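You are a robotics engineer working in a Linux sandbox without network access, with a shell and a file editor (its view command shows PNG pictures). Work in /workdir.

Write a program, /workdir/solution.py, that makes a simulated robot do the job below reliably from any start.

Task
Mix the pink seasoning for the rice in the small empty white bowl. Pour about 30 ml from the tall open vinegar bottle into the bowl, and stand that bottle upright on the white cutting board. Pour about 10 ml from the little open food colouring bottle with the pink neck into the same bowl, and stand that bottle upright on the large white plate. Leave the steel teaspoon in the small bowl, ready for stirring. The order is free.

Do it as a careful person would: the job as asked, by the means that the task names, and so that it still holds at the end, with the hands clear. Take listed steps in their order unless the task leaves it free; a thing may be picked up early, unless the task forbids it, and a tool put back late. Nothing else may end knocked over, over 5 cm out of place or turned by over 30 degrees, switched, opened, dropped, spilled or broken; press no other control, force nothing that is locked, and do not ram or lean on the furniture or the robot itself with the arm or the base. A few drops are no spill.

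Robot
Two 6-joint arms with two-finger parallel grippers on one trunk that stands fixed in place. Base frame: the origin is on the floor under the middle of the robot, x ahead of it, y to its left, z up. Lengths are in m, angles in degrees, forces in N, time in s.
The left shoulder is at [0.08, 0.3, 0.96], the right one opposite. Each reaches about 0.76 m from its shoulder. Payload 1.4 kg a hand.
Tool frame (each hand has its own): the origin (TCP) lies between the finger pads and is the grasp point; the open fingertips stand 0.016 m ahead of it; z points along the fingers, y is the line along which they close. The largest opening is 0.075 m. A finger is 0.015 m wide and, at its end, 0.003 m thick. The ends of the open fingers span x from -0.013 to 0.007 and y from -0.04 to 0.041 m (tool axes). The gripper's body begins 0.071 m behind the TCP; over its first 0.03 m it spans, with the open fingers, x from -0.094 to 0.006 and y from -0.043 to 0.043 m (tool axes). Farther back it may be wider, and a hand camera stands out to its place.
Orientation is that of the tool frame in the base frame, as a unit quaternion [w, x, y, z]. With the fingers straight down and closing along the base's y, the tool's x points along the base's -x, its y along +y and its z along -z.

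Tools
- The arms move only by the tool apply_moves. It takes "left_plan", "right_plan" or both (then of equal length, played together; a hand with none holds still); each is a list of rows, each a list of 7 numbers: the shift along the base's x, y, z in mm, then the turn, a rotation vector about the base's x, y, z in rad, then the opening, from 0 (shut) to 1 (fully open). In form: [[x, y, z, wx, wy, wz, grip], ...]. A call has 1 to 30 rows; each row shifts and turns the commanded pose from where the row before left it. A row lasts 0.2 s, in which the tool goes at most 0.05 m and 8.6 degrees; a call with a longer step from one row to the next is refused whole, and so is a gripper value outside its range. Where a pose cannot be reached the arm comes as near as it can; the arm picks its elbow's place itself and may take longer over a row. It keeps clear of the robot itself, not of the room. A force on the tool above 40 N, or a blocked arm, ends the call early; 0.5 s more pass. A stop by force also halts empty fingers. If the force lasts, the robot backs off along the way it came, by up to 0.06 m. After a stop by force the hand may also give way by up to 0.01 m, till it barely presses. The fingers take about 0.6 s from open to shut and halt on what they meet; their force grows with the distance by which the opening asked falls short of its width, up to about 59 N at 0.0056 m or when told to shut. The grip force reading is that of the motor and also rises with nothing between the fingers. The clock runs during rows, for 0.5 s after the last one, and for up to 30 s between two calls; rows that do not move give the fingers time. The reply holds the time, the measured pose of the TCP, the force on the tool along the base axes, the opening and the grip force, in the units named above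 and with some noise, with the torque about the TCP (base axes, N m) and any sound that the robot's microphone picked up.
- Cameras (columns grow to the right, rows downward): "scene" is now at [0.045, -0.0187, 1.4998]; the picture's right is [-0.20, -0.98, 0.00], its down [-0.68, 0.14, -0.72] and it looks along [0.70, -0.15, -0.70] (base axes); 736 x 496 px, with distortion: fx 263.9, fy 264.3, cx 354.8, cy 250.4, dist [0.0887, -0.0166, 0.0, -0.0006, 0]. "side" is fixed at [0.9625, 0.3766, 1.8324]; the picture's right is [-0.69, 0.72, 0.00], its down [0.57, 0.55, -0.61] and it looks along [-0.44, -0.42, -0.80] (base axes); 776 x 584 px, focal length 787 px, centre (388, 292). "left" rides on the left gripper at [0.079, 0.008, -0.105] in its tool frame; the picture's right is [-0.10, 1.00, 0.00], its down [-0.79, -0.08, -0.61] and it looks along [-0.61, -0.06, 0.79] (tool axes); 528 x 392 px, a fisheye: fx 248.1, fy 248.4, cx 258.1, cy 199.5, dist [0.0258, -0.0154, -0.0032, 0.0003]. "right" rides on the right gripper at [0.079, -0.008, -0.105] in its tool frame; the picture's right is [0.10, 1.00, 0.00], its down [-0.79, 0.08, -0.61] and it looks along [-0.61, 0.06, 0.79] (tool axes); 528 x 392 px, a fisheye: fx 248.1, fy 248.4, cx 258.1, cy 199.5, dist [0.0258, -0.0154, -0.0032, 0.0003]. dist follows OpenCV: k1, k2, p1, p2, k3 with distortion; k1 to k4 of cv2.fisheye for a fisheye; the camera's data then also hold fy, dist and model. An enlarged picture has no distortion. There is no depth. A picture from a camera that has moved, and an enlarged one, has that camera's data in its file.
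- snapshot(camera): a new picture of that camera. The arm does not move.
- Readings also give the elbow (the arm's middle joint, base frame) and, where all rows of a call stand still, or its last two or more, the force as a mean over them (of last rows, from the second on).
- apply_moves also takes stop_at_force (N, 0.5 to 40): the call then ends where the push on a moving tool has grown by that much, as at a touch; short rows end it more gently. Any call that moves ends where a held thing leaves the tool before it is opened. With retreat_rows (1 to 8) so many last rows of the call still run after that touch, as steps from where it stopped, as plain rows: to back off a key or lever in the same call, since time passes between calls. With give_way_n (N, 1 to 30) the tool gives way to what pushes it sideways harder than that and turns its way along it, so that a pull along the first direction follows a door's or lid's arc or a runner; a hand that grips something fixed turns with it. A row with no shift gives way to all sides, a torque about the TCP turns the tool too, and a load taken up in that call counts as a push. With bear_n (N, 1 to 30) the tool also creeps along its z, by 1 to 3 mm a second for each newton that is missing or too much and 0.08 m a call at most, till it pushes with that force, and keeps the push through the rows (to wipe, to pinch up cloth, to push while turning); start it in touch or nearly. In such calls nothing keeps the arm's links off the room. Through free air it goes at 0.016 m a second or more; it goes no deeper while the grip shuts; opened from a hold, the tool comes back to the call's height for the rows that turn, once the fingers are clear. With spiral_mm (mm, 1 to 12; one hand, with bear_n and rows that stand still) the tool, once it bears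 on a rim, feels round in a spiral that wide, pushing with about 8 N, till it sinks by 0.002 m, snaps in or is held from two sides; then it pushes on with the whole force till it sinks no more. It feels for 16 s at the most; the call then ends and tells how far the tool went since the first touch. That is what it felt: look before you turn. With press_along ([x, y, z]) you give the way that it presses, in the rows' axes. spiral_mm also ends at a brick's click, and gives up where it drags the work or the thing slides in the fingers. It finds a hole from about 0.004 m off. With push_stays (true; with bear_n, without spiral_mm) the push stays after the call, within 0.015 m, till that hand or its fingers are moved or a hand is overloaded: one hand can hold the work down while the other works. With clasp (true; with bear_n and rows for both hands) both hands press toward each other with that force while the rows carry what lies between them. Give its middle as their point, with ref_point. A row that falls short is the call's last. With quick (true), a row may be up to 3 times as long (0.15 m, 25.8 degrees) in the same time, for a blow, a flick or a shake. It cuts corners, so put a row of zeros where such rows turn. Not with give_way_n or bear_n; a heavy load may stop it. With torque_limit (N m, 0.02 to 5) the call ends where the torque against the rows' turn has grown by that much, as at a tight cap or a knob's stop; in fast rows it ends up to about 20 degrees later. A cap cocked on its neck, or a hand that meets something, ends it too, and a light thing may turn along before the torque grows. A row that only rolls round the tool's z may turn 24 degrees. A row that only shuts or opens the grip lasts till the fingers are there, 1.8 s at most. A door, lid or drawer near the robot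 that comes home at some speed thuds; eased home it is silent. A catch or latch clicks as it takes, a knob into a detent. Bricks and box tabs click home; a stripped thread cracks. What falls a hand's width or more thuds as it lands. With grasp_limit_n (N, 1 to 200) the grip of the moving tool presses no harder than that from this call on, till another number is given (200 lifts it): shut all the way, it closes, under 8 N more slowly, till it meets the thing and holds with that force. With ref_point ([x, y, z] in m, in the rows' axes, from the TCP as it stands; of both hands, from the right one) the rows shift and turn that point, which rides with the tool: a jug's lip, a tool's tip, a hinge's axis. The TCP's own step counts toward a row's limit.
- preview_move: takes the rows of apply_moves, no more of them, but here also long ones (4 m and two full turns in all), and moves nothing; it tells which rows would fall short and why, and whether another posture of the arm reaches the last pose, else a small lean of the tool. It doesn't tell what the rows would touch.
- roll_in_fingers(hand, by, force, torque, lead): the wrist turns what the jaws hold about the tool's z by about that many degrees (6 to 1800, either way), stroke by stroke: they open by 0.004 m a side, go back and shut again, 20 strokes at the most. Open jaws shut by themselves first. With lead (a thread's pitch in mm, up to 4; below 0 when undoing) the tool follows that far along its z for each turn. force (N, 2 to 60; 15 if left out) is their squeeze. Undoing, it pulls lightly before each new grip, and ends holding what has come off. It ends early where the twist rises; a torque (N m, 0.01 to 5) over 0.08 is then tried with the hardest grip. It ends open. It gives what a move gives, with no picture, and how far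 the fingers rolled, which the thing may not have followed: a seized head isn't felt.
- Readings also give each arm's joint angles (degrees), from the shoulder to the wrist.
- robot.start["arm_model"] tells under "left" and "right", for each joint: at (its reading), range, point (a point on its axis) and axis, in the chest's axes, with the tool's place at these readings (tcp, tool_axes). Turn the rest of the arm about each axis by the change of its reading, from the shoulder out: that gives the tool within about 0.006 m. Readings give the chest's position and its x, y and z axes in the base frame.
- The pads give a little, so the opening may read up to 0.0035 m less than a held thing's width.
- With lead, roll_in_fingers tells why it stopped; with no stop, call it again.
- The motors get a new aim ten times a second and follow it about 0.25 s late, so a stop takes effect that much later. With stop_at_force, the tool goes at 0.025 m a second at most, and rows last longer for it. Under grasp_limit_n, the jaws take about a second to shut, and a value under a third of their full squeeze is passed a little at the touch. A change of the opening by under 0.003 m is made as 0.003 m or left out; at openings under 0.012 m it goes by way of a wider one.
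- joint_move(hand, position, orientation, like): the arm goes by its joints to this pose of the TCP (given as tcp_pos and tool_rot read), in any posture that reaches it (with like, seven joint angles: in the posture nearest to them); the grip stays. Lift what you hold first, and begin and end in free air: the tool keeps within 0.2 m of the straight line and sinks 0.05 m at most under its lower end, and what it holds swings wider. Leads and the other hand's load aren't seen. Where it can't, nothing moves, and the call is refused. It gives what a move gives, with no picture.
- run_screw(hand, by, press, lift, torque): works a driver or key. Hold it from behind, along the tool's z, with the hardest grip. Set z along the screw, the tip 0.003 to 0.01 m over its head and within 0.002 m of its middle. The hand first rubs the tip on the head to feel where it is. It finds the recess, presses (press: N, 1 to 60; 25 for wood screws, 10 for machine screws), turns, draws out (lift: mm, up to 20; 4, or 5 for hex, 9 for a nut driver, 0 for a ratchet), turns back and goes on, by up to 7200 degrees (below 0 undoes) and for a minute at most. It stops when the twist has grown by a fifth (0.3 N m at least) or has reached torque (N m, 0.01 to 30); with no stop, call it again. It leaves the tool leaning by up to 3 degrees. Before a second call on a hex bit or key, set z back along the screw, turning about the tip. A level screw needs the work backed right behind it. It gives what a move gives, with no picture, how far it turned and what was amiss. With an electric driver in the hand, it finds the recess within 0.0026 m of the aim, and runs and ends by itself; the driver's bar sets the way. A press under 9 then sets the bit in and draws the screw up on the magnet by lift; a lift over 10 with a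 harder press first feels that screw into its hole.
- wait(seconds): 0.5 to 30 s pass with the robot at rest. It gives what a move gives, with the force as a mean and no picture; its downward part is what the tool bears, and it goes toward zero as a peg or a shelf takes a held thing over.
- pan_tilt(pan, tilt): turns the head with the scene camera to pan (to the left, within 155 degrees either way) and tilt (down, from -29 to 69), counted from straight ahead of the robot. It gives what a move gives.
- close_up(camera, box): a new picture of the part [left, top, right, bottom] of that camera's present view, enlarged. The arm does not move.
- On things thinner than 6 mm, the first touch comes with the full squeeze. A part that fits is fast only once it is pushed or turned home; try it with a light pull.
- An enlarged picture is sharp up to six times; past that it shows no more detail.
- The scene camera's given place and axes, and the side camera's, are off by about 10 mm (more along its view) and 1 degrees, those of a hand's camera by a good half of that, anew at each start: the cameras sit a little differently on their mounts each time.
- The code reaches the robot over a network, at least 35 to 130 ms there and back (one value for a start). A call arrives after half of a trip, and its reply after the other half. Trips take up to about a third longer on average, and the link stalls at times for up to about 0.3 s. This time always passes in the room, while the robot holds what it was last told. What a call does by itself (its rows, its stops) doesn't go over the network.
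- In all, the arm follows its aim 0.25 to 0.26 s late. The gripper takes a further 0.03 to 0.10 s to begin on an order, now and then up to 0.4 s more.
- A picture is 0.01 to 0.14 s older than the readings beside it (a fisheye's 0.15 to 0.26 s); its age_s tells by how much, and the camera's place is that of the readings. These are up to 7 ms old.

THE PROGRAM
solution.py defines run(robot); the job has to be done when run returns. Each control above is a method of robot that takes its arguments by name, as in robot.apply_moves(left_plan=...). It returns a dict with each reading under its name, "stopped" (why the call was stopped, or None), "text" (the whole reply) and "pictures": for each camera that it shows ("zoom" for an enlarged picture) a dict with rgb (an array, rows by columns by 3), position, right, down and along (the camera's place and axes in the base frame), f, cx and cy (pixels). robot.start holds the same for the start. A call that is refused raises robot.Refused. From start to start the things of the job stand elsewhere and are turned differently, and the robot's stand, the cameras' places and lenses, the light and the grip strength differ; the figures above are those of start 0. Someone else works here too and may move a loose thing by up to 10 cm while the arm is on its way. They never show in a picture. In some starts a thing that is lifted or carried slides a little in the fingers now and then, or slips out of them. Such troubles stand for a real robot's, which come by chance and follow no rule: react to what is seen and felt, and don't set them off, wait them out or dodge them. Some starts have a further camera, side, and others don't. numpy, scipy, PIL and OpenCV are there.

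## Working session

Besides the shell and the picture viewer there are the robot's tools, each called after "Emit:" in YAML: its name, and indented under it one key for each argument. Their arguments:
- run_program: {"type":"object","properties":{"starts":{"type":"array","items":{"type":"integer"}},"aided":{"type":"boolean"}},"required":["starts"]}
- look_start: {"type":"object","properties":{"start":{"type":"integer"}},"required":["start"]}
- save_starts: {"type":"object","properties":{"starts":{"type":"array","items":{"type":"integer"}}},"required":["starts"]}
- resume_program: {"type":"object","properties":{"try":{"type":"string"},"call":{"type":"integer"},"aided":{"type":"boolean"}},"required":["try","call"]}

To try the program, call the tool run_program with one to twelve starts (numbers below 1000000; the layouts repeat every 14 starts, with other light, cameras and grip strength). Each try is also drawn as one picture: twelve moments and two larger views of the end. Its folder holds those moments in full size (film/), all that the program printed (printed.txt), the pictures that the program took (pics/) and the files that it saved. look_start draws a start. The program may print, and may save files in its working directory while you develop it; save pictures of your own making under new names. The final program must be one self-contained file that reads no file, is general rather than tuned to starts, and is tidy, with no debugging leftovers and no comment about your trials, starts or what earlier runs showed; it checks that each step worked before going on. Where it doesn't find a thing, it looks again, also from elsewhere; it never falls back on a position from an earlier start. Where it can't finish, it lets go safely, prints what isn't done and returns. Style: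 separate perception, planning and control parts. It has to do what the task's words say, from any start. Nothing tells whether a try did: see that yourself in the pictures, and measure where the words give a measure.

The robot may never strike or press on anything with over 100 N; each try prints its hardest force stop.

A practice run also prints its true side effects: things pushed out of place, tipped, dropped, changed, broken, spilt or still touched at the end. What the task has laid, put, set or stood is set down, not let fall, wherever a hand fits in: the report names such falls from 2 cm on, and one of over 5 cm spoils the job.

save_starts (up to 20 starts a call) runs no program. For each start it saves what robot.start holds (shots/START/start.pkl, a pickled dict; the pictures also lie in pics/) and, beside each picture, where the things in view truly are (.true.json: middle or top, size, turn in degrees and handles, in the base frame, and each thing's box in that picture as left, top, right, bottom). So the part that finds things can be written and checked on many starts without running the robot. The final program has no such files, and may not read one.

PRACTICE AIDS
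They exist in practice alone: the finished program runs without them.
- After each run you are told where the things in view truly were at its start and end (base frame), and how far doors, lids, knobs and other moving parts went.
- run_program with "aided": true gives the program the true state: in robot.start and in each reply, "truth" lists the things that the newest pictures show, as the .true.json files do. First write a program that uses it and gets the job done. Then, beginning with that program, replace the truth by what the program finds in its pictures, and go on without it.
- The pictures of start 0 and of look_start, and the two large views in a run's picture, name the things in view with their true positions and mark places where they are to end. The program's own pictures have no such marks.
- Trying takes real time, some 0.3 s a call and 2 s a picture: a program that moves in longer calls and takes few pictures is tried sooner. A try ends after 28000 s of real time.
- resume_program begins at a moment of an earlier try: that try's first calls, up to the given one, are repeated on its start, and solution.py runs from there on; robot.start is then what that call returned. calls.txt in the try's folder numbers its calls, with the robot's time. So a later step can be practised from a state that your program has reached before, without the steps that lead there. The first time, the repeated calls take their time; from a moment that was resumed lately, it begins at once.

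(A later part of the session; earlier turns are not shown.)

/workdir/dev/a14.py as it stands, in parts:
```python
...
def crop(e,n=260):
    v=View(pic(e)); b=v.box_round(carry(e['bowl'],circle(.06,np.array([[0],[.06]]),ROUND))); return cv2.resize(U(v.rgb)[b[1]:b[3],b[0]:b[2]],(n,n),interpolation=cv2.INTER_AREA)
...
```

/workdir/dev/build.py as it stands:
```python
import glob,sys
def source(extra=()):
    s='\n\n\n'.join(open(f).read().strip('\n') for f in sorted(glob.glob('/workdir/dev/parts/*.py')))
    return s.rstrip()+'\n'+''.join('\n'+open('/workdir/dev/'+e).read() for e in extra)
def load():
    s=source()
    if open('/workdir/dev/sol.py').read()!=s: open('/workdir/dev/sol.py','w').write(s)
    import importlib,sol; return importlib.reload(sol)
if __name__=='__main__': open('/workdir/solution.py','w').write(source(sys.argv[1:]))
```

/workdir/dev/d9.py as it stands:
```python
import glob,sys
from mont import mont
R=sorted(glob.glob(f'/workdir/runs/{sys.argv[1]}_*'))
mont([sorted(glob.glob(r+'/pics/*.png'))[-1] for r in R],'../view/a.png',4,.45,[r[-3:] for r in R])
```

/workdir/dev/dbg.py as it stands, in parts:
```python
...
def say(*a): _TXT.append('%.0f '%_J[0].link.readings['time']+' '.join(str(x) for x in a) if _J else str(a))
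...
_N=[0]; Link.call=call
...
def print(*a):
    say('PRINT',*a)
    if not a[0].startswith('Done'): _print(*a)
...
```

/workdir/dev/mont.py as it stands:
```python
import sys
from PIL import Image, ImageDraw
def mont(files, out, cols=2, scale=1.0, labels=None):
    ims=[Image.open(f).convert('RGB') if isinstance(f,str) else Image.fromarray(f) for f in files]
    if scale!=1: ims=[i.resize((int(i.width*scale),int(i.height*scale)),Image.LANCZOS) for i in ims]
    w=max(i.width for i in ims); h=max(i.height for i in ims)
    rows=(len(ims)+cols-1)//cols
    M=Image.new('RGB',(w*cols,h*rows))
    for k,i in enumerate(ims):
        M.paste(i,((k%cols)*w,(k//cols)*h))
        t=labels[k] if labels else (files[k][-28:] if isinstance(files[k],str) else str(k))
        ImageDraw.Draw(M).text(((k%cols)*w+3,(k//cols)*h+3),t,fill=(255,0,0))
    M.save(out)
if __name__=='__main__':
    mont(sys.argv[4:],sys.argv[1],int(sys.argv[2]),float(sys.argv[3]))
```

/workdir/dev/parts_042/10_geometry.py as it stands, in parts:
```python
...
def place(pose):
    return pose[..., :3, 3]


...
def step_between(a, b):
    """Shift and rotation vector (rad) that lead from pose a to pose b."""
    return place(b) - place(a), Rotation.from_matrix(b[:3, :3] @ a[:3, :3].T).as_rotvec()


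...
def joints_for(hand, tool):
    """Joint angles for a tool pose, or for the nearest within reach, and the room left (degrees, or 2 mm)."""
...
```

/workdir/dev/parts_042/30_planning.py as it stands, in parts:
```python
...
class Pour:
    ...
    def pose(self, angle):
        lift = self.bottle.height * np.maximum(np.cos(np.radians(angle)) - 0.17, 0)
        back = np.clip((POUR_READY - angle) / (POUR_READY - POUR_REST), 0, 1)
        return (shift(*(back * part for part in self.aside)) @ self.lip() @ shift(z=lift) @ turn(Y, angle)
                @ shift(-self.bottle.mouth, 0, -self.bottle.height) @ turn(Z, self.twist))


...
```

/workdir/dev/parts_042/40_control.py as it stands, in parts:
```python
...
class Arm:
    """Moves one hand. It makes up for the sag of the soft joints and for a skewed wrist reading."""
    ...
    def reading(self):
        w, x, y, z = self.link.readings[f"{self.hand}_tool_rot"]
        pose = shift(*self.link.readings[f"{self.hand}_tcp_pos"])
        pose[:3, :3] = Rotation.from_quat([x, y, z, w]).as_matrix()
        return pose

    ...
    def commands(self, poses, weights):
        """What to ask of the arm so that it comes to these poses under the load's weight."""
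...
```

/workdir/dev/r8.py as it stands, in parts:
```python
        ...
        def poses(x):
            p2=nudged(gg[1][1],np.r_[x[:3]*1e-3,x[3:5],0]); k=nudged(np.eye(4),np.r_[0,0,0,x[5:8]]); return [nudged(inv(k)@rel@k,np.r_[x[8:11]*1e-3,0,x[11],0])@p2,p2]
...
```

```bash
cd /workdir; sed -n 1530,1901p solution.py
```

```text
                print(f"Cannot go on: {reason!r}")
                break
        print(f"Giving up on the step {step.__name__}")
        self.let_go_of_everything()
        return False

    def report(self):
        def tell(done, what):
            print(f"{'Done' if done else 'NOT done'}: {what}")

        for name, bottle in BOTTLES.items():
            dosing = self.dosings[name]
            tell(dosing.near_enough, f"{dosing.poured:.1f} of {bottle.dose:.0f} ml {name} poured")
            tell(name in self.finished, f"{name} bottle on the {bottle.goal}")
        tell("spoon" in self.finished, "spoon in the bowl")

    # ---- getting about and looking ----

    def planner(self, arm):
        return Planner(arm.hand, arm.as_read, self.scene.for_hand(arm.hand), place(self.scene.wide.pose))

    def holder(self):
        return next((arm for arm in self.arms.values() if arm.load), None)

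    def other(self, arm):
        return next(other for other in self.arms.values() if other is not arm)

    def go(self, arm, goal):
        corners = self.planner(arm).route(arm.aim, goal, max(arm.width(), 0.01), arm.load)
        arm.travel(corners, STEADY if arm.load else BRISK)

    def park(self):
        for arm in self.arms.values():
            if norm(place(arm.aim) - place(park_pose(arm.hand))) > 0.05:
                self.go(arm, park_pose(arm.hand))

    def get_ready(self):
        """Takes the hands out of the view, and calibrates their cameras on the fingertips."""
        for hand, arm in self.arms.items():
            arm.move(shift(z=max(COUNTER + 0.115 - arm.aim[2, 3], 0)) @ arm.aim, BRISK)
            arm.travel(joints_for(hand, np.array([arm.aim, park_pose(hand)]))[0], BRISK)
        for hand, arm in self.arms.items():
            camera = self.cameras[hand] = HandCamera(self.link, arm)
            for aside in (0, 15, -15):
                arm.move(park_pose(hand) @ turn(X, aside))
                views, widths = [], []
                for width in (OPENING, 0.03):
                    arm.set_fingers(width)
                    self.link.wait(0.5)
                    views.append(camera.look_at_fingertips())
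                    widths.append(arm.width())
                if camera.calibrate(views, widths):
                    break
        self.scene.turn_head(*HEAD_POSES[0])
        return True

    def survey(self, *needed):
        """Parks the arms and finds the things anew; the needed ones from elsewhere too, if it must."""
        self.park()
        held = self.holder().load.name if self.holder() else None
        names = [name for name in CLEAR if name != held]
        needed = [name for name in names if name in ("board", "plate", "bowl", *needed)]
        unseen = self.scene.update(self.scene.overview(), names)
        missing = [name for name in needed if name in unseen]
        if missing:
            for head in (*HEAD_POSES[1:], HEAD_POSES[0]):
                self.scene.turn_head(*head)
                missing = missing and self.scene.update(self.scene.overview(), missing)
        if missing and not held and "board" in self.scene.things:
            missing = self.search_by_hand(missing)
        if missing:
            raise Setback(f"not found: {', '.join(missing)}")

    def search_by_hand(self, missing):
        for hand, arm in self.arms.items():
            for lookout in self.planner(arm).lookouts():
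                if missing:
                    self.go(arm, lookout)
                    view = self.cameras[hand].room_view()[0]
                    view.pose = inv(self.scene.offset(hand)) @ view.pose
                    missing = self.scene.update(view, missing, area_round(lookout, 0.13))
            self.park()
        return missing

    # ---- bottles ----

    def serve(self, bottle):
        """Takes a bottle through one grip: pours its dose if that is still due, and stands it down."""
        self.survey(*BOTTLES)
        dosing, arm = self.dosings[bottle.name], self.holder()
        if arm and arm.load.name != bottle.name:
            self.put(arm)
            return False
        if not dosing.closed:
            self.scene.bowl_in_full_view()
            dosing.note(self.measure_pool(dosing))
        pours = not dosing.near_enough
        if not (arm or pours) and self.scene.on_goal(bottle):
            dosing.closed = True
            self.finished.add(bottle.name)
            return True
        if not arm:
            planners = {hand: self.planner(arm) for hand, arm in self.arms.items()}
            errand = plan_errand(planners, bottle, pours)
            if not np.isfinite(errand.cost):
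                return self.clear_away(VINEGAR if bottle is COLOURING else COLOURING, planners)
            arm = self.pick(errand)
            if pours and not errand.pours:
                self.put(arm, taker=self.other(arm))
                return False
        if pours:
            self.dose(arm, bottle, dosing)
        self.put(arm, taker=None if dosing.near_enough else arm)
        return False

    def clear_away(self, bottle, planners):
        """Stands a bottle that is in the way on its goal."""
        errand = plan_errand(planners, bottle, to_pour=False)
        if not np.isfinite(errand.cost) or self.scene.on_goal(bottle):
            raise Setback("no grip can be reached")
        self.put(self.pick(errand))
        return False

    def pick(self, errand):
        """Comes in on a bottle, correcting the aim by the hand's camera, and lifts it."""
        arm, load, stand = self.arms[errand.hand], errand.load, errand.stand
        bottle = BOTTLES[load.name]
        arm.set_fingers(load.opening, grasp_limit_n=200)
        self.go(arm, load.tool_for(stand_off(stand, STATIONS[0])))
        try:
            for distance in STATIONS:
                arm.move(load.tool_for(stand_off(stand, distance)), STEADY if distance else GENTLE)
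                arm.settle()
                stand = self.sight(arm, bottle, stand, first=distance == STATIONS[0])
            arm.move(load.tool_for(stand), GENTLE)
            load.hold = centred(inv(arm.pose()) @ stand, bottle)
            arm.set_fingers(0, grasp_limit_n=bottle.squeeze)
            self.link.wait(0.5)
            if abs(arm.width() - load.width) > 0.006:
                raise Setback(f"the fingers have missed the {bottle.name} bottle")
            arm.load = load
            arm.bear(bottle.weight)
            arm.move(shift(z=HOVER) @ arm.aim, GENTLE)
            arm.settle()
            self.check_hold(arm)
            if not load.secure:
                raise Setback(f"the {bottle.name} bottle has slid in the fingers")
        except Setback:
            if arm.holds():
                self.check_hold(arm)
                self.set_down(arm, stand)
            else:
                self.let_go(arm, load, stand)
            raise
        return arm

    def sight(self, arm, bottle, stand, first):
        """Where a standing bottle is for this hand. It also shows how the hand is truly turned."""
        seen = self.cameras[arm.hand].bottle(bottle, inv(arm.pose()) @ stand, False, 0.045 if first else 0.02)
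        if not first and apart(arm.pose() @ seen @ shift(z=bottle.stripes[1]), stand) > 0.011:
            raise Setback(f"the {bottle.name} bottle is not where it was just seen")
        arm.learn(place(seen), stand[2, 3], seen[:3, 2])
        found = shift(*place(arm.pose() @ seen)) @ turn(Z, heading(stand[:3, 0]))
        self.scene.agree(arm.hand, bottle.name, found)
        return found

    def check_hold(self, arm):
        """Looks at how a bottle sits in the fingers. Tells whether it has slipped, and goes by the new hold."""
        load, bottle = arm.load, BOTTLES[arm.load.name]
        if not arm.holds():
            raise Setback(f"the {load.name} bottle has slipped out of the fingers")
        try:
            hold = centred(self.cameras[arm.hand].bottle(bottle, load.hold, held=True), bottle)
        except Setback:
            load.secure = False
            return False
        slid, turned = slip_between(load.hold, hold)
        load.secure = load.secure and is_secure(hold, bottle)
        if slid < 0.003 and turned < 1.2:
            return False
        load.hold = hold
        return True

    def dose(self, arm, bottle, dosing):
        """Pours in short goes and measures the pool after each. Ends early if it needs a new grip."""
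        load, planner, pour = arm.load, self.planner(arm), None
        for _ in range(MOST_POURS):
            if dosing.on_target or not load.secure:
                return
            if dosing.angles[arm.hand] > POUR_END + 5:
                raise GiveUp(f"no more {bottle.name} comes out")
            if pour and np.isfinite(planner.pour_cost(pour, load)):
                self.tip(arm, pour, dosing.angles[arm.hand])
                dosing.advance(arm.hand, dosing.note(self.measure_pool(dosing)))
            else:
                cost, pour = planner.pour(bottle, load)
                if not np.isfinite(cost):
                    return
                self.scene.check_unmoved("bowl")
                self.go(arm, load.tool_for(pour.pose(POUR_REST)))
                dosing.note(self.measure_pool(dosing))
                self.tip(arm, pour, POUR_READY)
                dosing.back_off(arm.hand, 3.5)
            if self.check_hold(arm):
                dosing.back_off(arm.hand, 0.7)

    @staticmethod
    def tip(arm, pour, angle):
        """Tips the bottle over the bowl to the angle for a moment, and back to rest."""
        def sweep(start, end, pace):
            return paced(lambda t: arm.load.tool_for(pour.pose(start + (end - start) * t)), pace)

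        try:
            arm.follow(np.concatenate([sweep(POUR_REST, angle - 5, (0.08, 14)), sweep(angle - 5, angle, (0.03, 5))]))
            arm.trim()
        finally:
            arm.follow(sweep(min(tilt(arm.aim @ arm.load.hold), angle), POUR_REST, (0.10, 20)))

    def measure_pool(self, dosing):
        """The bowl's content. After a change or a doubtful look, it lets the liquid settle and looks again."""
        known = (dosing.before or 0) + dosing.poured
        for look in range(4):
            volume = self.scene.pool()
            if volume is not None and (abs(volume - known) < 1 or look and volume > 0.7 * known - 6):
                return volume
            self.link.wait(1.5)
        raise Setback("the pool in the bowl is not in clear view")

    def put(self, arm, taker=None):
        """Stands the bottle on its goal, or on the counter for an arm to take it up again."""
        load, planner = arm.load, self.planner(arm)
        bottle = BOTTLES[load.name]
        for next_arm in (taker, None if taker else self.other(arm)):
            cost, stand = (planner.put_for(self.planner(next_arm), bottle, load) if next_arm
                           else planner.put(bottle, load))
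            if np.isfinite(cost):
                break
        else:
            raise Setback(f"no place for the {bottle.name} bottle can be reached")
        self.go(arm, load.tool_for(shift(z=HOVER) @ stand))
        arm.settle()
        if not next_arm:
            self.scene.check_unmoved(bottle.goal)
        if self.check_hold(arm):
            return self.put(arm, taker)
        self.set_down(arm, stand)

    def set_down(self, arm, stand):
        """Lowers the bottle until it stands, and lets go only if it is upright."""
        load = arm.load
        for _ in range(3):
            if not arm.lower_to_touch(load.tool_for(stand)):
                raise Setback(f"the {load.name} bottle meets no ground")
            arm.unload()
            self.check_hold(arm)
            if tilt(arm.pose() @ load.hold) < 6:
                break
            arm.move(load.tool_for(shift(z=0.01) @ stand), GENTLE, weight=BOTTLES[load.name].weight)
            arm.settle()
        self.scene.things[load.name] = inv(self.scene.offset(arm.hand)) @ stand
        self.let_go(arm, load, stand)

    @staticmethod
    def let_go(arm, load, stand):
        """Opens the fingers and draws the hand back from a standing bottle."""
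        arm.load = None
        arm.set_fingers(load.opening, grasp_limit_n=200)
        away = place(stand_off(stand, STATIONS[0])) - place(stand)
        still_to_go = 1 - min(apart(arm.aim, load.tool_for(stand)) / norm(away[:2]), 1)
        arm.move(shift(*away * still_to_go) @ arm.aim, weight=0.0)

    # ---- spoon ----

    def add_spoon(self):
        arm = self.holder()
        self.survey()
        if not (arm and arm.holds()):
            if self.scene.spoon_in_bowl():
                self.finished.add("spoon")
                return True
            self.survey("spoon")
            arm = self.take_spoon()
        self.lay_spoon(arm)
        return False

    def take_spoon(self):
        options = [(*self.planner(arm).take_spoon(), arm) for arm in self.arms.values()]
        cost, load, arm = min(options, key=lambda option: option[0])
        if not np.isfinite(cost):
            raise Setback("no grip on the spoon can be reached")
        planner = self.planner(arm)
        spoon, lookouts = planner.things["spoon"], planner.spoon_lookouts(load, self.cameras[arm.hand].wide)
        arm.set_fingers(load.opening, grasp_limit_n=200)
        self.go(arm, spoon @ lookouts[0])
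        try:
            for _ in range(2):  # the first touch tells the counter's height, which sharpens the second look
                spoon = self.sight_spoon(arm, spoon, lookouts)
                arm.move(shift(z=0.03) @ load.tool_for(spoon))
                arm.settle()
                if not arm.lower_to_touch(load.tool_for(spoon)):
                    raise Setback("the fingertips meet no counter")
                tips = place(shift(-0.003, np.array([-0.5, 0.5]) * arm.width(), 0.016))
                lowest = tips[carry(arm.pose(), tips)[:, 2].argmin()]
                if abs(carry(arm.pose(), lowest[None])[0, 2] - COUNTER) > 0.03:
                    raise Setback("the fingertips have met something else than the counter")
                arm.learn(lowest, COUNTER)
            arm.set_fingers(0)
            self.link.wait(0.5)
            load.hold, arm.load = inv(arm.pose()) @ spoon, load
        finally:
            arm.move(shift(z=SPOON_HOVER) @ load.tool_for(spoon), GENTLE)
        if not arm.holds():
            raise Setback("the fingers have missed the spoon")
        return arm

    def sight_spoon(self, arm, expected, lookouts):
        for lookout in lookouts:
            arm.move(expected @ lookout)
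            arm.settle()
            spoon = self.cameras[arm.hand].spoon(expected)
            if spoon is not None:
                self.scene.agree(arm.hand, "spoon", spoon)
                return spoon
        raise Setback("the spoon is not where it was")

    def lay_spoon(self, arm):
        cost, pose = self.planner(arm).lay(arm.load)
        if not np.isfinite(cost):
            raise Setback("the bowl cannot be reached with the spoon")
        self.bring_spoon(arm, pose)
        self.scene.check_unmoved("bowl")
        self.release_spoon(arm, pose)

    def bring_spoon(self, arm, pose):
        self.go(arm, shift(z=SPOON_HOVER) @ arm.load.tool_for(pose))
        arm.settle()

    def release_spoon(self, arm, pose):
        if not arm.holds():
            raise Setback("the spoon has slipped out of the fingers")
        arm.move(shift(z=0.02) @ arm.load.tool_for(pose))
        arm.settle()
        arm.move(shift(z=-0.002) @ arm.load.tool_for(pose), GENTLE)
        arm.load = None
        self.scene.things["spoon"] = inv(self.scene.offset(arm.hand)) @ pose
        arm.set_fingers(0.024)
        arm.move(shift(z=SPOON_HOVER) @ arm.aim, GENTLE)

    # ---- when a step cannot be finished ----

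    def let_go_of_everything(self):
        """Puts what is held back on the counter, and takes the hands away."""
        for _ in range(3):
            try:
                arm = self.holder()
                if arm and arm.holds():
                    self.put_back(arm)
                return self.park()
            except Exception as trouble:
                print(f"While letting go: {trouble!r}")

    def put_back(self, arm):
        if arm.load.name in BOTTLES:
            self.put(arm, taker=arm)
        else:
            pose = self.planner(arm).things["spoon"]
            self.bring_spoon(arm, pose)
            self.release_spoon(arm, pose)


def run(robot):
    Job(robot).run()
```

```bash
cd /workdir/dev; R=../runs/043_start271; ls $R/pics/*.png | sed -n '100,150p' | xargs -n1 basename | tr '\n' ' '; python3 mont.py ../view/a.png 4 0.62 $R/pics/{237_right,244_zoom,249_zoom,274_left,283_left,287_left,310_left,320_zoom,325_zoom,326_left}.png $R/film/09_438s.png 2>&1 | tail -1
```

```text
283_left.png 287_left.png 292_zoom.png 293_zoom.png 294_zoom.png 295_zoom.png 302_zoom.png 305_zoom.png 307_zoom.png 310_left.png 320_zoom.png 325_zoom.png 326_left.png 330_zoom.png 331_zoom.png 332_zoom.png 334_zoom.png 339_zoom.png 341_zoom.png 344_zoom.png 348_left.png 357_zoom.png 358_zoom.png 360_zoom.png 363_zoom.png 366_zoom.png 367_zoom.png 371_zoom.png 372_left.png 375_zoom.png 376_left.png 379_zoom.png 380_left.png 383_zoom.png 384_left.png 388_zoom.png 390_zoom.png 391_left.png 394_zoom.png 396_zoom.png 397_left.png 400_zoom.png 402_zoom.png 403_left.png 407_zoom.png 409_zoom.png 410_left.png 413_zoom.png 415_zoom.png 416_left.png 419_zoom.png 
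```

View /workdir/view/a.png

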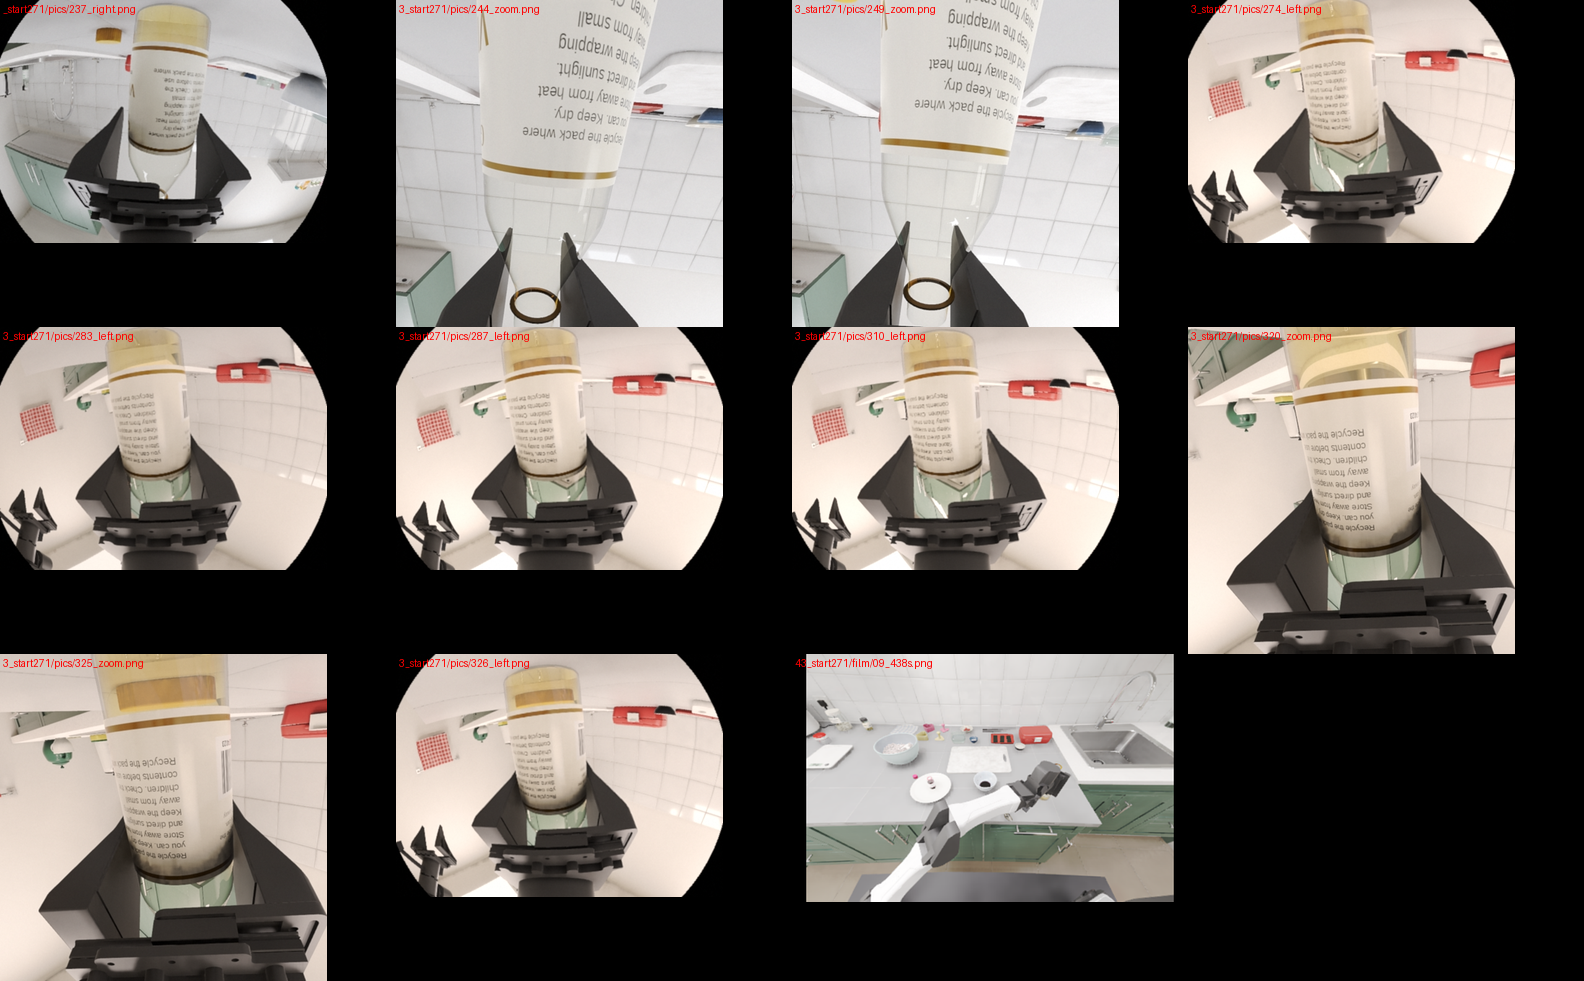

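```bash
cd /workdir/dev; python3 d9.py 043; python3 - <<'E'
import glob
from mont import mont
from PIL import Image
import numpy as np
R=sorted(glob.glob('/workdir/runs/043_*'))
ims=[]
for r in R:
    im=Image.open(sorted(glob.glob(r+'/film/*.png'))[-1]).convert('RGB')
    w,h=im.size
    ims.append(np.array(im.crop((int(w*.25),int(h*.25),int(w*.75),int(h*.72))).resize((500,320),Image.LANCZOS)))
mont(ims,'../view/b.png',3,1,[r[-3:] for r in R])
E
```

```text
(no output)
```

View /workdir/view/a.png

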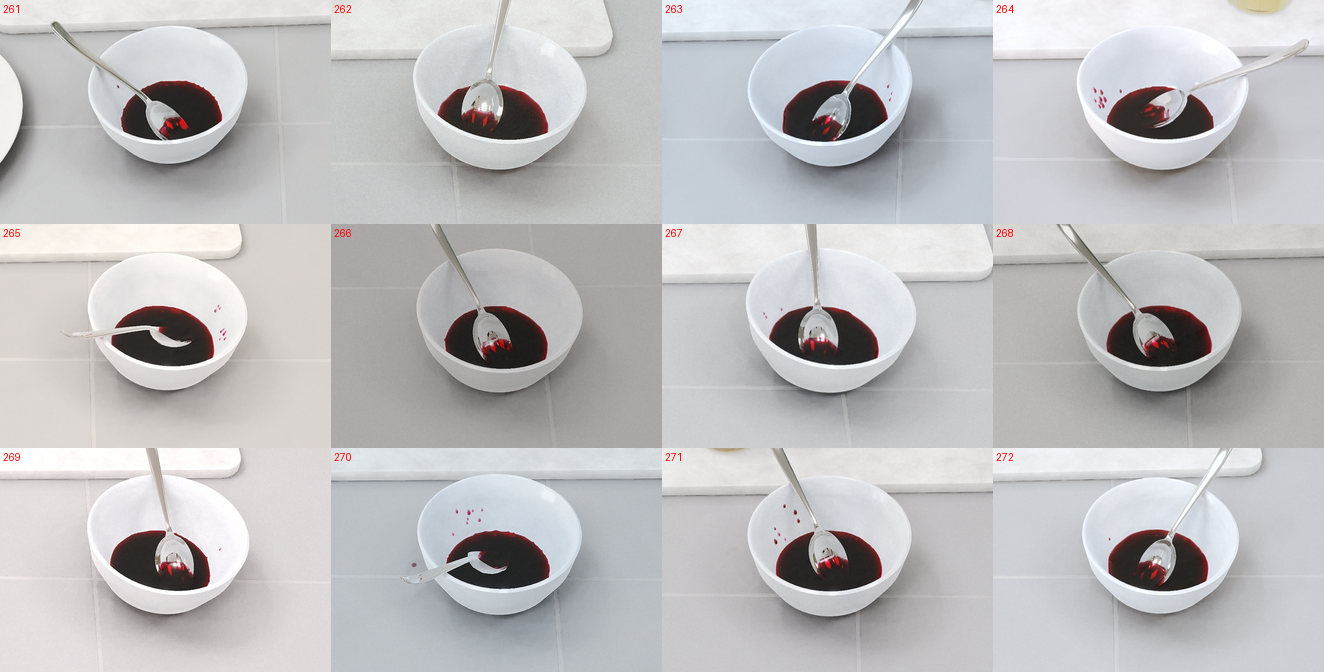

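View /workdir/view/b.png

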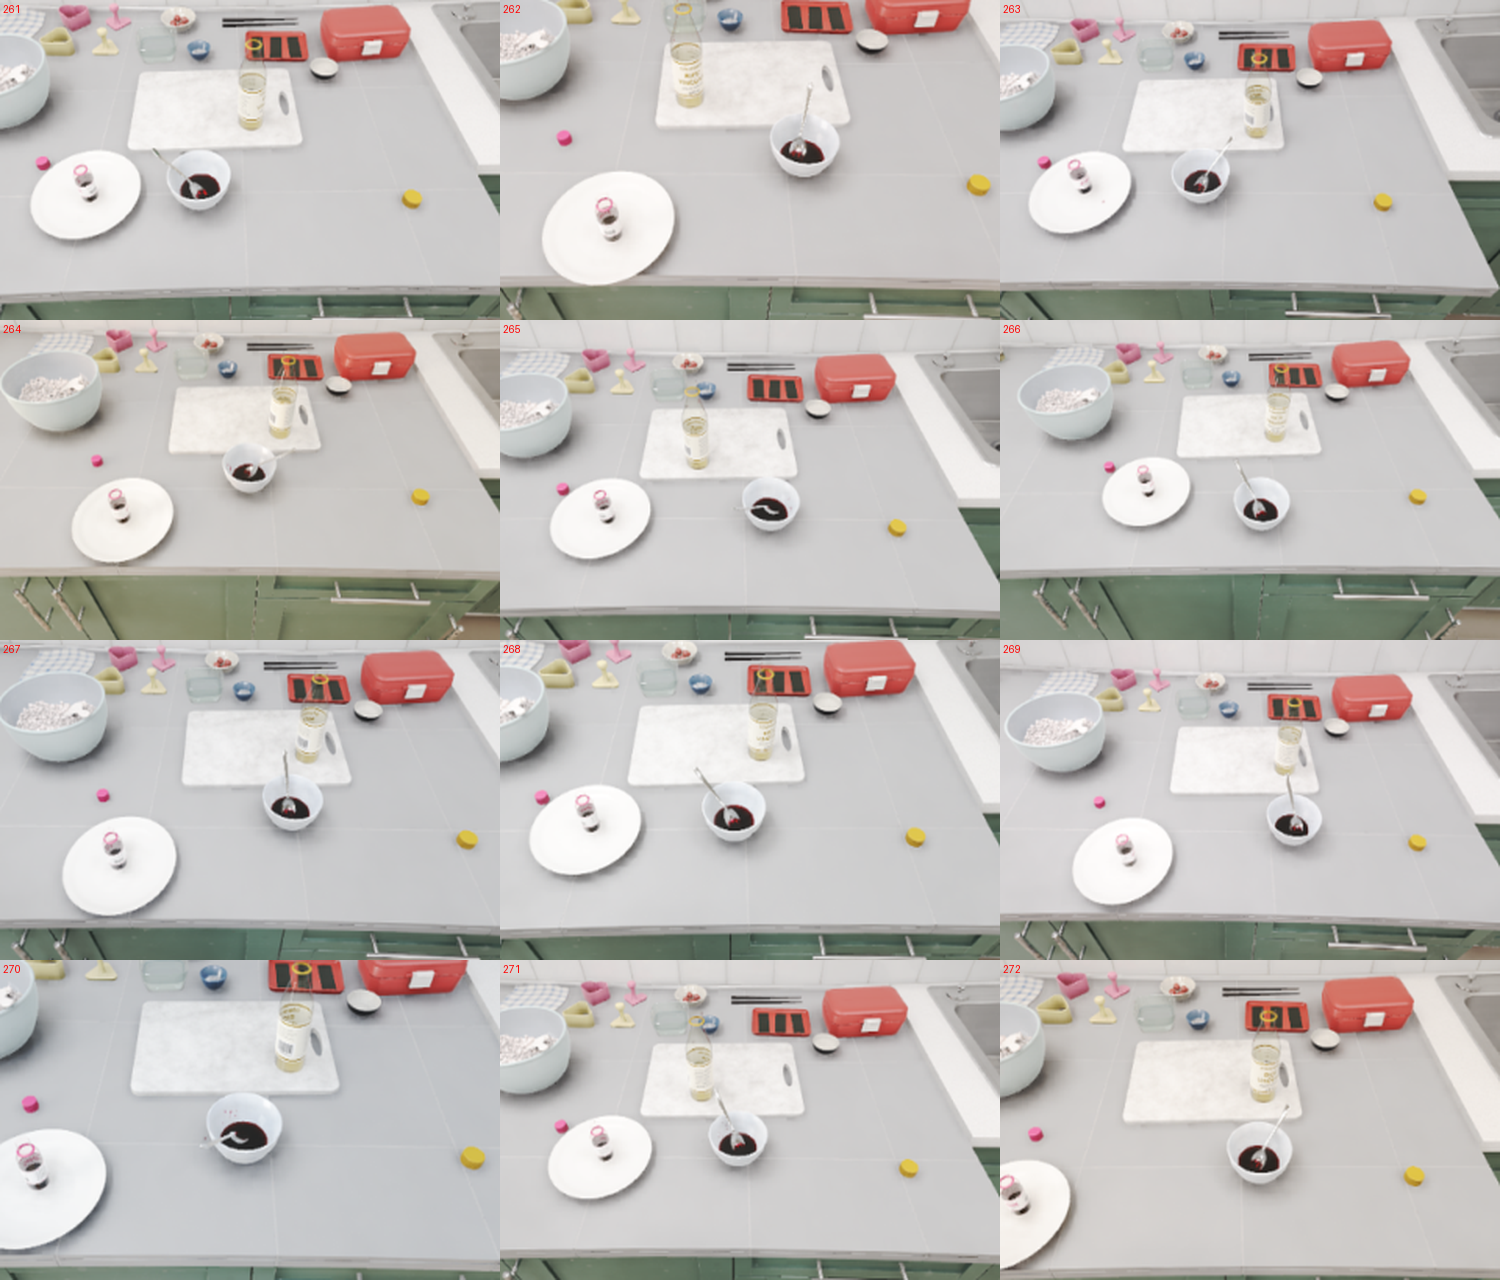

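```bash
cd /workdir/dev; cp ../solution.py final_043.py; cp -r parts parts_043; cat > ../solution.py <<'E'
def run(robot):
    print(robot.start["text"])
E
```

```text
(no output)
```

Emit:
resume_program:
  try: "043_start271"
  call: 244

```text
start 271: the program ran to its end; ended at 382 s after 0 calls; force stops 0; side effects: vinegar is still touched; picture: runs/044_start271/film.png
truly, at the start (base frame, m): rice vinegar bottle middle [0.44, -0.271, 0.999], turned 11.0 degrees; small rice bowl middle [0.537, -0.008, 0.93], turned -87.0 degrees; board top [0.765, 0.03, 0.911], turned -88.0 degrees; food colouring bottle middle [0.579, 0.129, 0.943], turned 61.0 degrees; serving plate top [0.52, 0.27, 0.906], turned -90.0 degrees; teaspoon middle [0.393, -0.082, 0.907], turned -143.0 degrees; vinegar cap middle [0.5, -0.35, 0.908], turned -90.0 degrees; serving plate middle [0.52, 0.27, 0.91], turned -90.0 degrees; colouring cap middle [0.6, 0.38, 0.908], turned -90.0 degrees; right unit drawer middle [0.577, -0.25, 0.78], slid to 0.0 (shut 0.0, open 0.475); right middle cupboard door middle [0.379, 0.226, 0.51], turned to 0.0 degrees (shut 0.0, open 108.0)
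truly, at the end (base frame, m): rice vinegar bottle middle [0.434, -0.263, 1.0], turned 17.0 degrees; small rice bowl middle [0.537, -0.008, 0.93], turned -87.0 degrees; board top [0.765, 0.03, 0.911], turned -88.0 degrees; food colouring bottle middle [0.525, 0.265, 0.949], turned 68.0 degrees; serving plate top [0.52, 0.27, 0.906], turned -90.0 degrees; teaspoon middle [0.393, -0.082, 0.907], turned -143.0 degrees; vinegar cap middle [0.5, -0.35, 0.908], turned -90.0 degrees; right unit drawer middle [0.577, -0.25, 0.78], slid to 0.0 (shut 0.0, open 0.475); dip dish middle [0.88, -0.245, 0.913], turned -90.0 degrees; white board middle [0.765, 0.03, 0.905], turned -88.0 degrees
truly, parts that move: right unit drawer slides from 0 (shut) to 475 (open) mm: 0 at the start, 0 to 0 on the way, 0 at the end; right middle cupboard door turns from 0 (shut) to 108 (open) degrees: 0 at the start, 0 to 0 on the way, 0 at the end
time: 381.6
left_tcp_pos: [0.4386, -0.2699, 1.0065]
left_tool_rot: [0.543, 0.318, 0.745, -0.222]
left_force: [0.5, 0.1, 0.1]
left_moment: [0.01, 0.02, 0.01]
left_width: 0.0564
left_gripper_force: 53.4
left_joint angles: [59.4, 49.6, 0.0, 55.8, 3.3, 103.3, 3.6]
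left_elbow: [0.1729, 0.1101, 1.131]
right_tcp_pos: [0.2495, -0.6265, 1.1755]
right_tool_rot: [0.543, 0.399, 0.675, -0.301]
right_force: [-0.1, -0.1, -0.6]
right_moment: [-0.05, 0.02, 0.01]
right_width: 0.0745
right_gripper_force: 0.0
right_joint angles: [-60.4, -24.1, 0.0, 111.1, 16.3, 89.2, 1.4]
right_elbow: [0.017, -0.2241, 1.201]
left joints allow a turn about the tool's z of: [120.0, -110.0]
chest position: [-0.0, -0.0, 0.96]
chest axes: [[1.0, 0.0, 0.0], [0.0, 1.0, 0.0], [0.0, 0.0, 1.0]]
head pan, tilt: [0.0, 47.9]
stops so far: 1
stopped in row 2 (left hand): the arm was blocked; the commanded pose is now the measured one
```

```bash
cd /workdir/dev; cp final_043.py ../solution.py; ls; ls ../runs | tail -3; ls -a ../runs/043_start271
```

```text
__pycache__
a1.py
a10.py
a11.py
a12.py
a13.py
a14.py
a2.py
a3.pkl
a3.py
a4.py
a5.py
a6.py
a7.py
a8.py
a9.py
b1.py
b10.py
b11.py
b2.py
b3.py
b4.py
b5.py
b6.py
b7.py
b8.py
b9.py
build.py
c1.py
c10.py
c11.py
c12.py
c2.py
c3.py
c4.py
c5.py
c6.py
c7.py
c8.py
c9.py
cal.py
cases.pkl
coll.py
d1.py
d10.py
d11.py
d2.py
d3.py
d4.py
d5.py
d5a.txt
d5b.txt
d6.py
d7.py
d8.py
d8a.txt
d8b.txt
d8c.txt
d8d.txt
d9.py
dbg.py
ds.py
dsl.py
dump.py
e1.py
e2.py
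e3.py
e30.py
e31.py
e32.py
e33.py
e34.py
e35.py
e36.py
e37.py
e38.py
e4.py
ed.py
ed_a.py
ed_b.py
ed_c.py
ed_d.py
ex.py
exp1.py
exp2.py
exp3.py
exp4.py
exp5.py
exp6.py
f1.py
f2.py
f3.py
f4.py
f5.py
f6.py
fake.py
final_033.py
final_042.py
final_043.py
g1.py
g10.py
g11.py
g3_colouring.pkl
g3_vinegar.pkl
g4.py
g4_037_038.pkl
g4_039.pkl
g5.py
g6.py
g7.py
g8.py
g9.py
gauge.py
gauge2.py
gauge3.py
gauge4.py
gauge_037.pkl
geo.py
giveup.py
h1.py
h2.py
h3.py
h4.py
h5.py
h6.py
k0.py
k1.py
k2.py
k3.py
k4.py
lev.py
lib.py
mont.py
mounts.pkl
obs.pkl
p1.py
p2.py
p3.py
parts
parts_019
parts_024
parts_033
parts_034
parts_039
parts_042
parts_043
pool_ds.pkl
pool_u.pkl
q1.py
q10.py
q11.py
q12.py
q13.py
q14.py
q15.py
q16.py
q17.py
q2.py
q3.py
q4.py
q5.py
q6.py
q7.py
q7b.py
q8.py
q9.py
r0.pkl
r0.txt
r1.pkl
r1.py
r1.txt
r2.py
r3.py
r4.py
r5.py
r6.py
r7.py
r8.py
r9.py
rl.py
s1.py
s2.py
s3.py
s4.py
s5.py
s6.py
s7.py
show.py
sol.py
sol_014.py
spoonset.pkl
stiff.py
summ.py
surv.pkl
t1.py
t2.py
t3.py
tidy.py
tips.pkl
tongue.pkl
v1.py
v2.py
view_old.py
vin.pkl
043_start271
043_start272
044_start271
.
..
calls.txt
film
film.png
pics
printed.txt
solution.py
```

```bash
cd /workdir/dev; cat dbg.py | head -90; ls ../runs/039_start212 ../runs/040_start200 2>/dev/null; grep -l -i "blocked" ../runs/*/printed.txt
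```

```text
# ---- debugging layer ----
import pickle, io, sys as _sys, traceback
NAMES={'vinegar':'rice vinegar bottle','colouring':'food colouring bottle','bowl':'small rice bowl','spoon':'teaspoon'}
_LOG=[]; _TXT=[]; _T={}; _J=[]
def say(*a): _TXT.append('%.0f '%_J[0].link.readings['time']+' '.join(str(x) for x in a) if _J else str(a))
def _tru(n):
    t=_T.get(NAMES.get(n)); return t and (t['centre'],t['tilt'])
_call=Link.call
def call(s,name,**a):
    r=_call(s,name,**a)
    for t in r.get('truth',[]): _T[t['name']+('_top' if 'top' in t else '')]=t
    if 'out of reach' in r.get('text',''): say('REACH',r['text'].split('out of reach')[1][:130].replace(chr(10),' '))
    if r.get('stopped'): say('STOPPED',r['stopped'])
    if r.get('pictures') and name in('snapshot','close_up'):
        f=_sys._getframe(1); st=[]
        while f and len(st)<6: st.append(f.f_code.co_name); f=f.f_back
        p=dict(list(r['pictures'].values())[0]); p['rgb']=cv2.imencode('.png',np.asarray(p['rgb']))[1]
        _LOG.append(dict(name=name,stack=st,args=a,state={k:v for k,v in s.readings.items() if k not in('pictures','text','arm_model','truth')},T=dict(_T),pic=p,n=_N[0]))
    _N[0]+=1
    return r
_N=[0]; Link.call=call
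def _wrap(owner,name,show):
    f=getattr(owner,name) if owner else globals()[name]
    def g(*a,**k):
        r=f(*a,**k)
        try:
            o=show(r,*a,**k)
            if o is not None: say(f'[{_N[0]} p{len(_LOG)-1}]',name,o)
        except Exception as e: say('dbg',name,repr(e))
        return r
    g.__name__=name
    if owner: setattr(owner,name,g)
    else: globals()[name]=g
def _d(a,b):
    m,w=step_between(np.eye(4),inv(a)@b); return f'{(m*1000).round(0)} {np.degrees(w).round(1)}'
def _fb(r,view,bottle,expected,held):
    _LOG[-1].update(mount=view.pose,expected=expected,held=held,B=bottle.name,res=r); g=shift(z=bottle.stripes[1])
    return f'{bottle.name[:3]} {held} {r[0]:.2f} {_d(expected@g,r[1]@g)} {_tru(bottle.name)}'
_wrap(None,'find_bottle',_fb)
def _fs(r,view,area,hidden,turns=None):
    _LOG[-1].update(pose=view.pose,res=r); return f'{r[0]:.2f} {place(r[1]@shift(.07)).round(3)} {heading(r[1][:3,0]):.0f} {_tru("spoon")}'
_wrap(None,'find_spoon',_fs)
def _pv(r,view,bowl): _LOG[-1].update(bowl=bowl,res=r); return f'{r}'
_wrap(None,'pool_volume',_pv)
_wrap(None,'refit_outline',lambda r,v,n,p,free=False:f'{n} {r[0]:.2f} {_d(p,r[1])}')
_wrap(Planner,'spoon_lookouts',lambda r,p,l,c:f'{[place(x@l.hold).round(3) for x in r]}')
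_wrap(None,'pool_covered',lambda r,*a:f'{r:.2f}')
_wrap(None,'camera_mount',lambda r,v,w,n:r is not None and _d(n,r))
_wrap(None,'plan_errand',lambda r,*a,**k:f'{r.hand} {r.cost:.2f} {r.pours} {place(inv(r.load.hold)).round(3)}')
_wrap(Scene,'update',lambda r,s,v,names,*a:f'unseen {r} '+' '.join(f'{n[:3]}{place(s.things[n])[:2].round(3)}' for n in names if n in s.things))
_wrap(Scene,'agree',lambda r,s,h,n,p:f'{h} {(place(s.offsets[h])*1000).round(0)} rise {_J[0].arms[h].rise*1000:.0f} skew {_d(np.eye(4),_J[0].arms[h].skew)}')
_wrap(Arm,'lower_to_touch',lambda r,a,g:f'{r} {((place(a.pose())-place(g))*1000).round(0)}')
_wrap(Planner,'pour',lambda r,*a:f'{r[0]:.2f} toward {r[1].toward} twist {r[1].twist} above {r[1].above} aside {r[1].aside}' if _sys._getframe(2).f_code.co_name=='dose' else None)
_wrap(Planner,'take_spoon',lambda r,p:f'{p.hand} {r[0]:.2f} {r[1] and (place(inv(r[1].hold)).round(3),r[1].opening)}')
_wrap(Job,'check_hold',lambda r,*a:f'{r} secure {a[1].load.secure} {place(inv(a[1].load.hold)).round(3)} {tilt(a[1].load.hold)-90:.1f}' if r or not a[1].load.secure else None)
for _n in('pick','put','take_spoon','lay_spoon'): _wrap(Job,_n,lambda r,j,*a,**k:f"w {[round(x.width(),4) for x in j.arms.values()]}")
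_PUL=[]
def _trim(r,a):
    _PUL.append(tilt(a.pose()@a.load.hold)); return f"tilt aim {tilt(a.aim@a.load.hold):.2f} read {_PUL[-1]:.2f} err {((place(a.pose())-place(a.aim))*1000).round(0)} F {a.link.readings[a.hand+'_force']}"
_wrap(Arm,'trim',_trim)
_DOS={}
def _adv(r,d,h,g):
    _DOS.setdefault(d.bottle.name[:3],[]).append(f'{_PUL[-1]:.1f}:{d.poured:.1f}' if abs(d.poured)>.6 else '.')
    return f'{d.poured:.1f} next {d.angles[h]:.2f}'
_wrap(Dosing,'advance',_adv)
_res=Arm.go_on_from_here
def resume(a):
    say('RESUME','aim-pose',_d(a.aim,a.pose()),'aimq',joints_for(a.hand,a.aim)[0].round(0),a.link.readings[a.hand+'_joint angles'],'w',a.width(),a.weight,place(a.pose()).round(3)); _res(a)
Arm.go_on_from_here=resume
_print=print
def print(*a):
    say('PRINT',*a)
    if not a[0].startswith('Done'): _print(*a)
def run(robot):
    np.set_printoptions(precision=4,suppress=True)
    for t in robot.start.get('truth',[]): _T[t['name']+('_top' if 'top' in t else '')]=t
    j=Job(robot); _J.append(j)
    try: j.run()
    except Exception: say(traceback.format_exc()); raise
    finally:
        for k,v in _DOS.items(): _print(k,*v,f'= {[d.poured for n,d in j.dosings.items() if n[:3]==k][0]:.1f}')
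        open('dbg.txt','w').write('\n'.join(_TXT)+'\n'); pickle.dump(_LOG,open('log.pkl','wb'))
../runs/039_start212:
calls.txt
dbg.txt
film
film.png
lev.pkl
log.pkl
pics
printed.txt
solution.py

../runs/040_start200:
calls.txt
dbg.txt
film
film.png
log.pkl
pics
printed.txt
solution.py
../runs/006_start2/printed.txt
../runs/019_start11/printed.txt
../runs/043_start271/printed.txt
../runs/044_start271/printed.txt
```

```bash
cd /workdir/dev; cat > lag.py <<'E'
_send=Arm.send
def send(a,poses,weight,**o):
    cmd=a.commands(poses[-1:],np.array([weight]))[0]; before=a.reading()
    r=_send(a,poses,weight,**o)
    f=_sys._getframe(1); st=[]
    while f and len(st)<4: st.append(f.f_code.co_name); f=f.f_back
    m,w=step_between(a.reading(),cmd); m0,w0=step_between(before,cmd)
    dq=joints_for(a.hand,cmd)[0]-joints_for(a.hand,a.reading())[0]
    say(f'[{_N[0]}] LAG',a.hand,'/'.join(st),len(poses),'w',weight,'lag',(m*1000).round(0),round(norm(m)*1000),round(np.degrees(norm(w)),1),'from before',round(norm(m0)*1000),'dq',dq.round(1),'bias',(a.bias[0]*1000).round(0),'err',((place(a.pose())-place(a.aim))*1000).round(0),'F',a.link.readings[a.hand+'_force'],r or '')
    return r
Arm.send=send
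E
python3 build.py dbg.py lag.py; wc -l ../solution.py
```

```text
1996 ../solution.py
```

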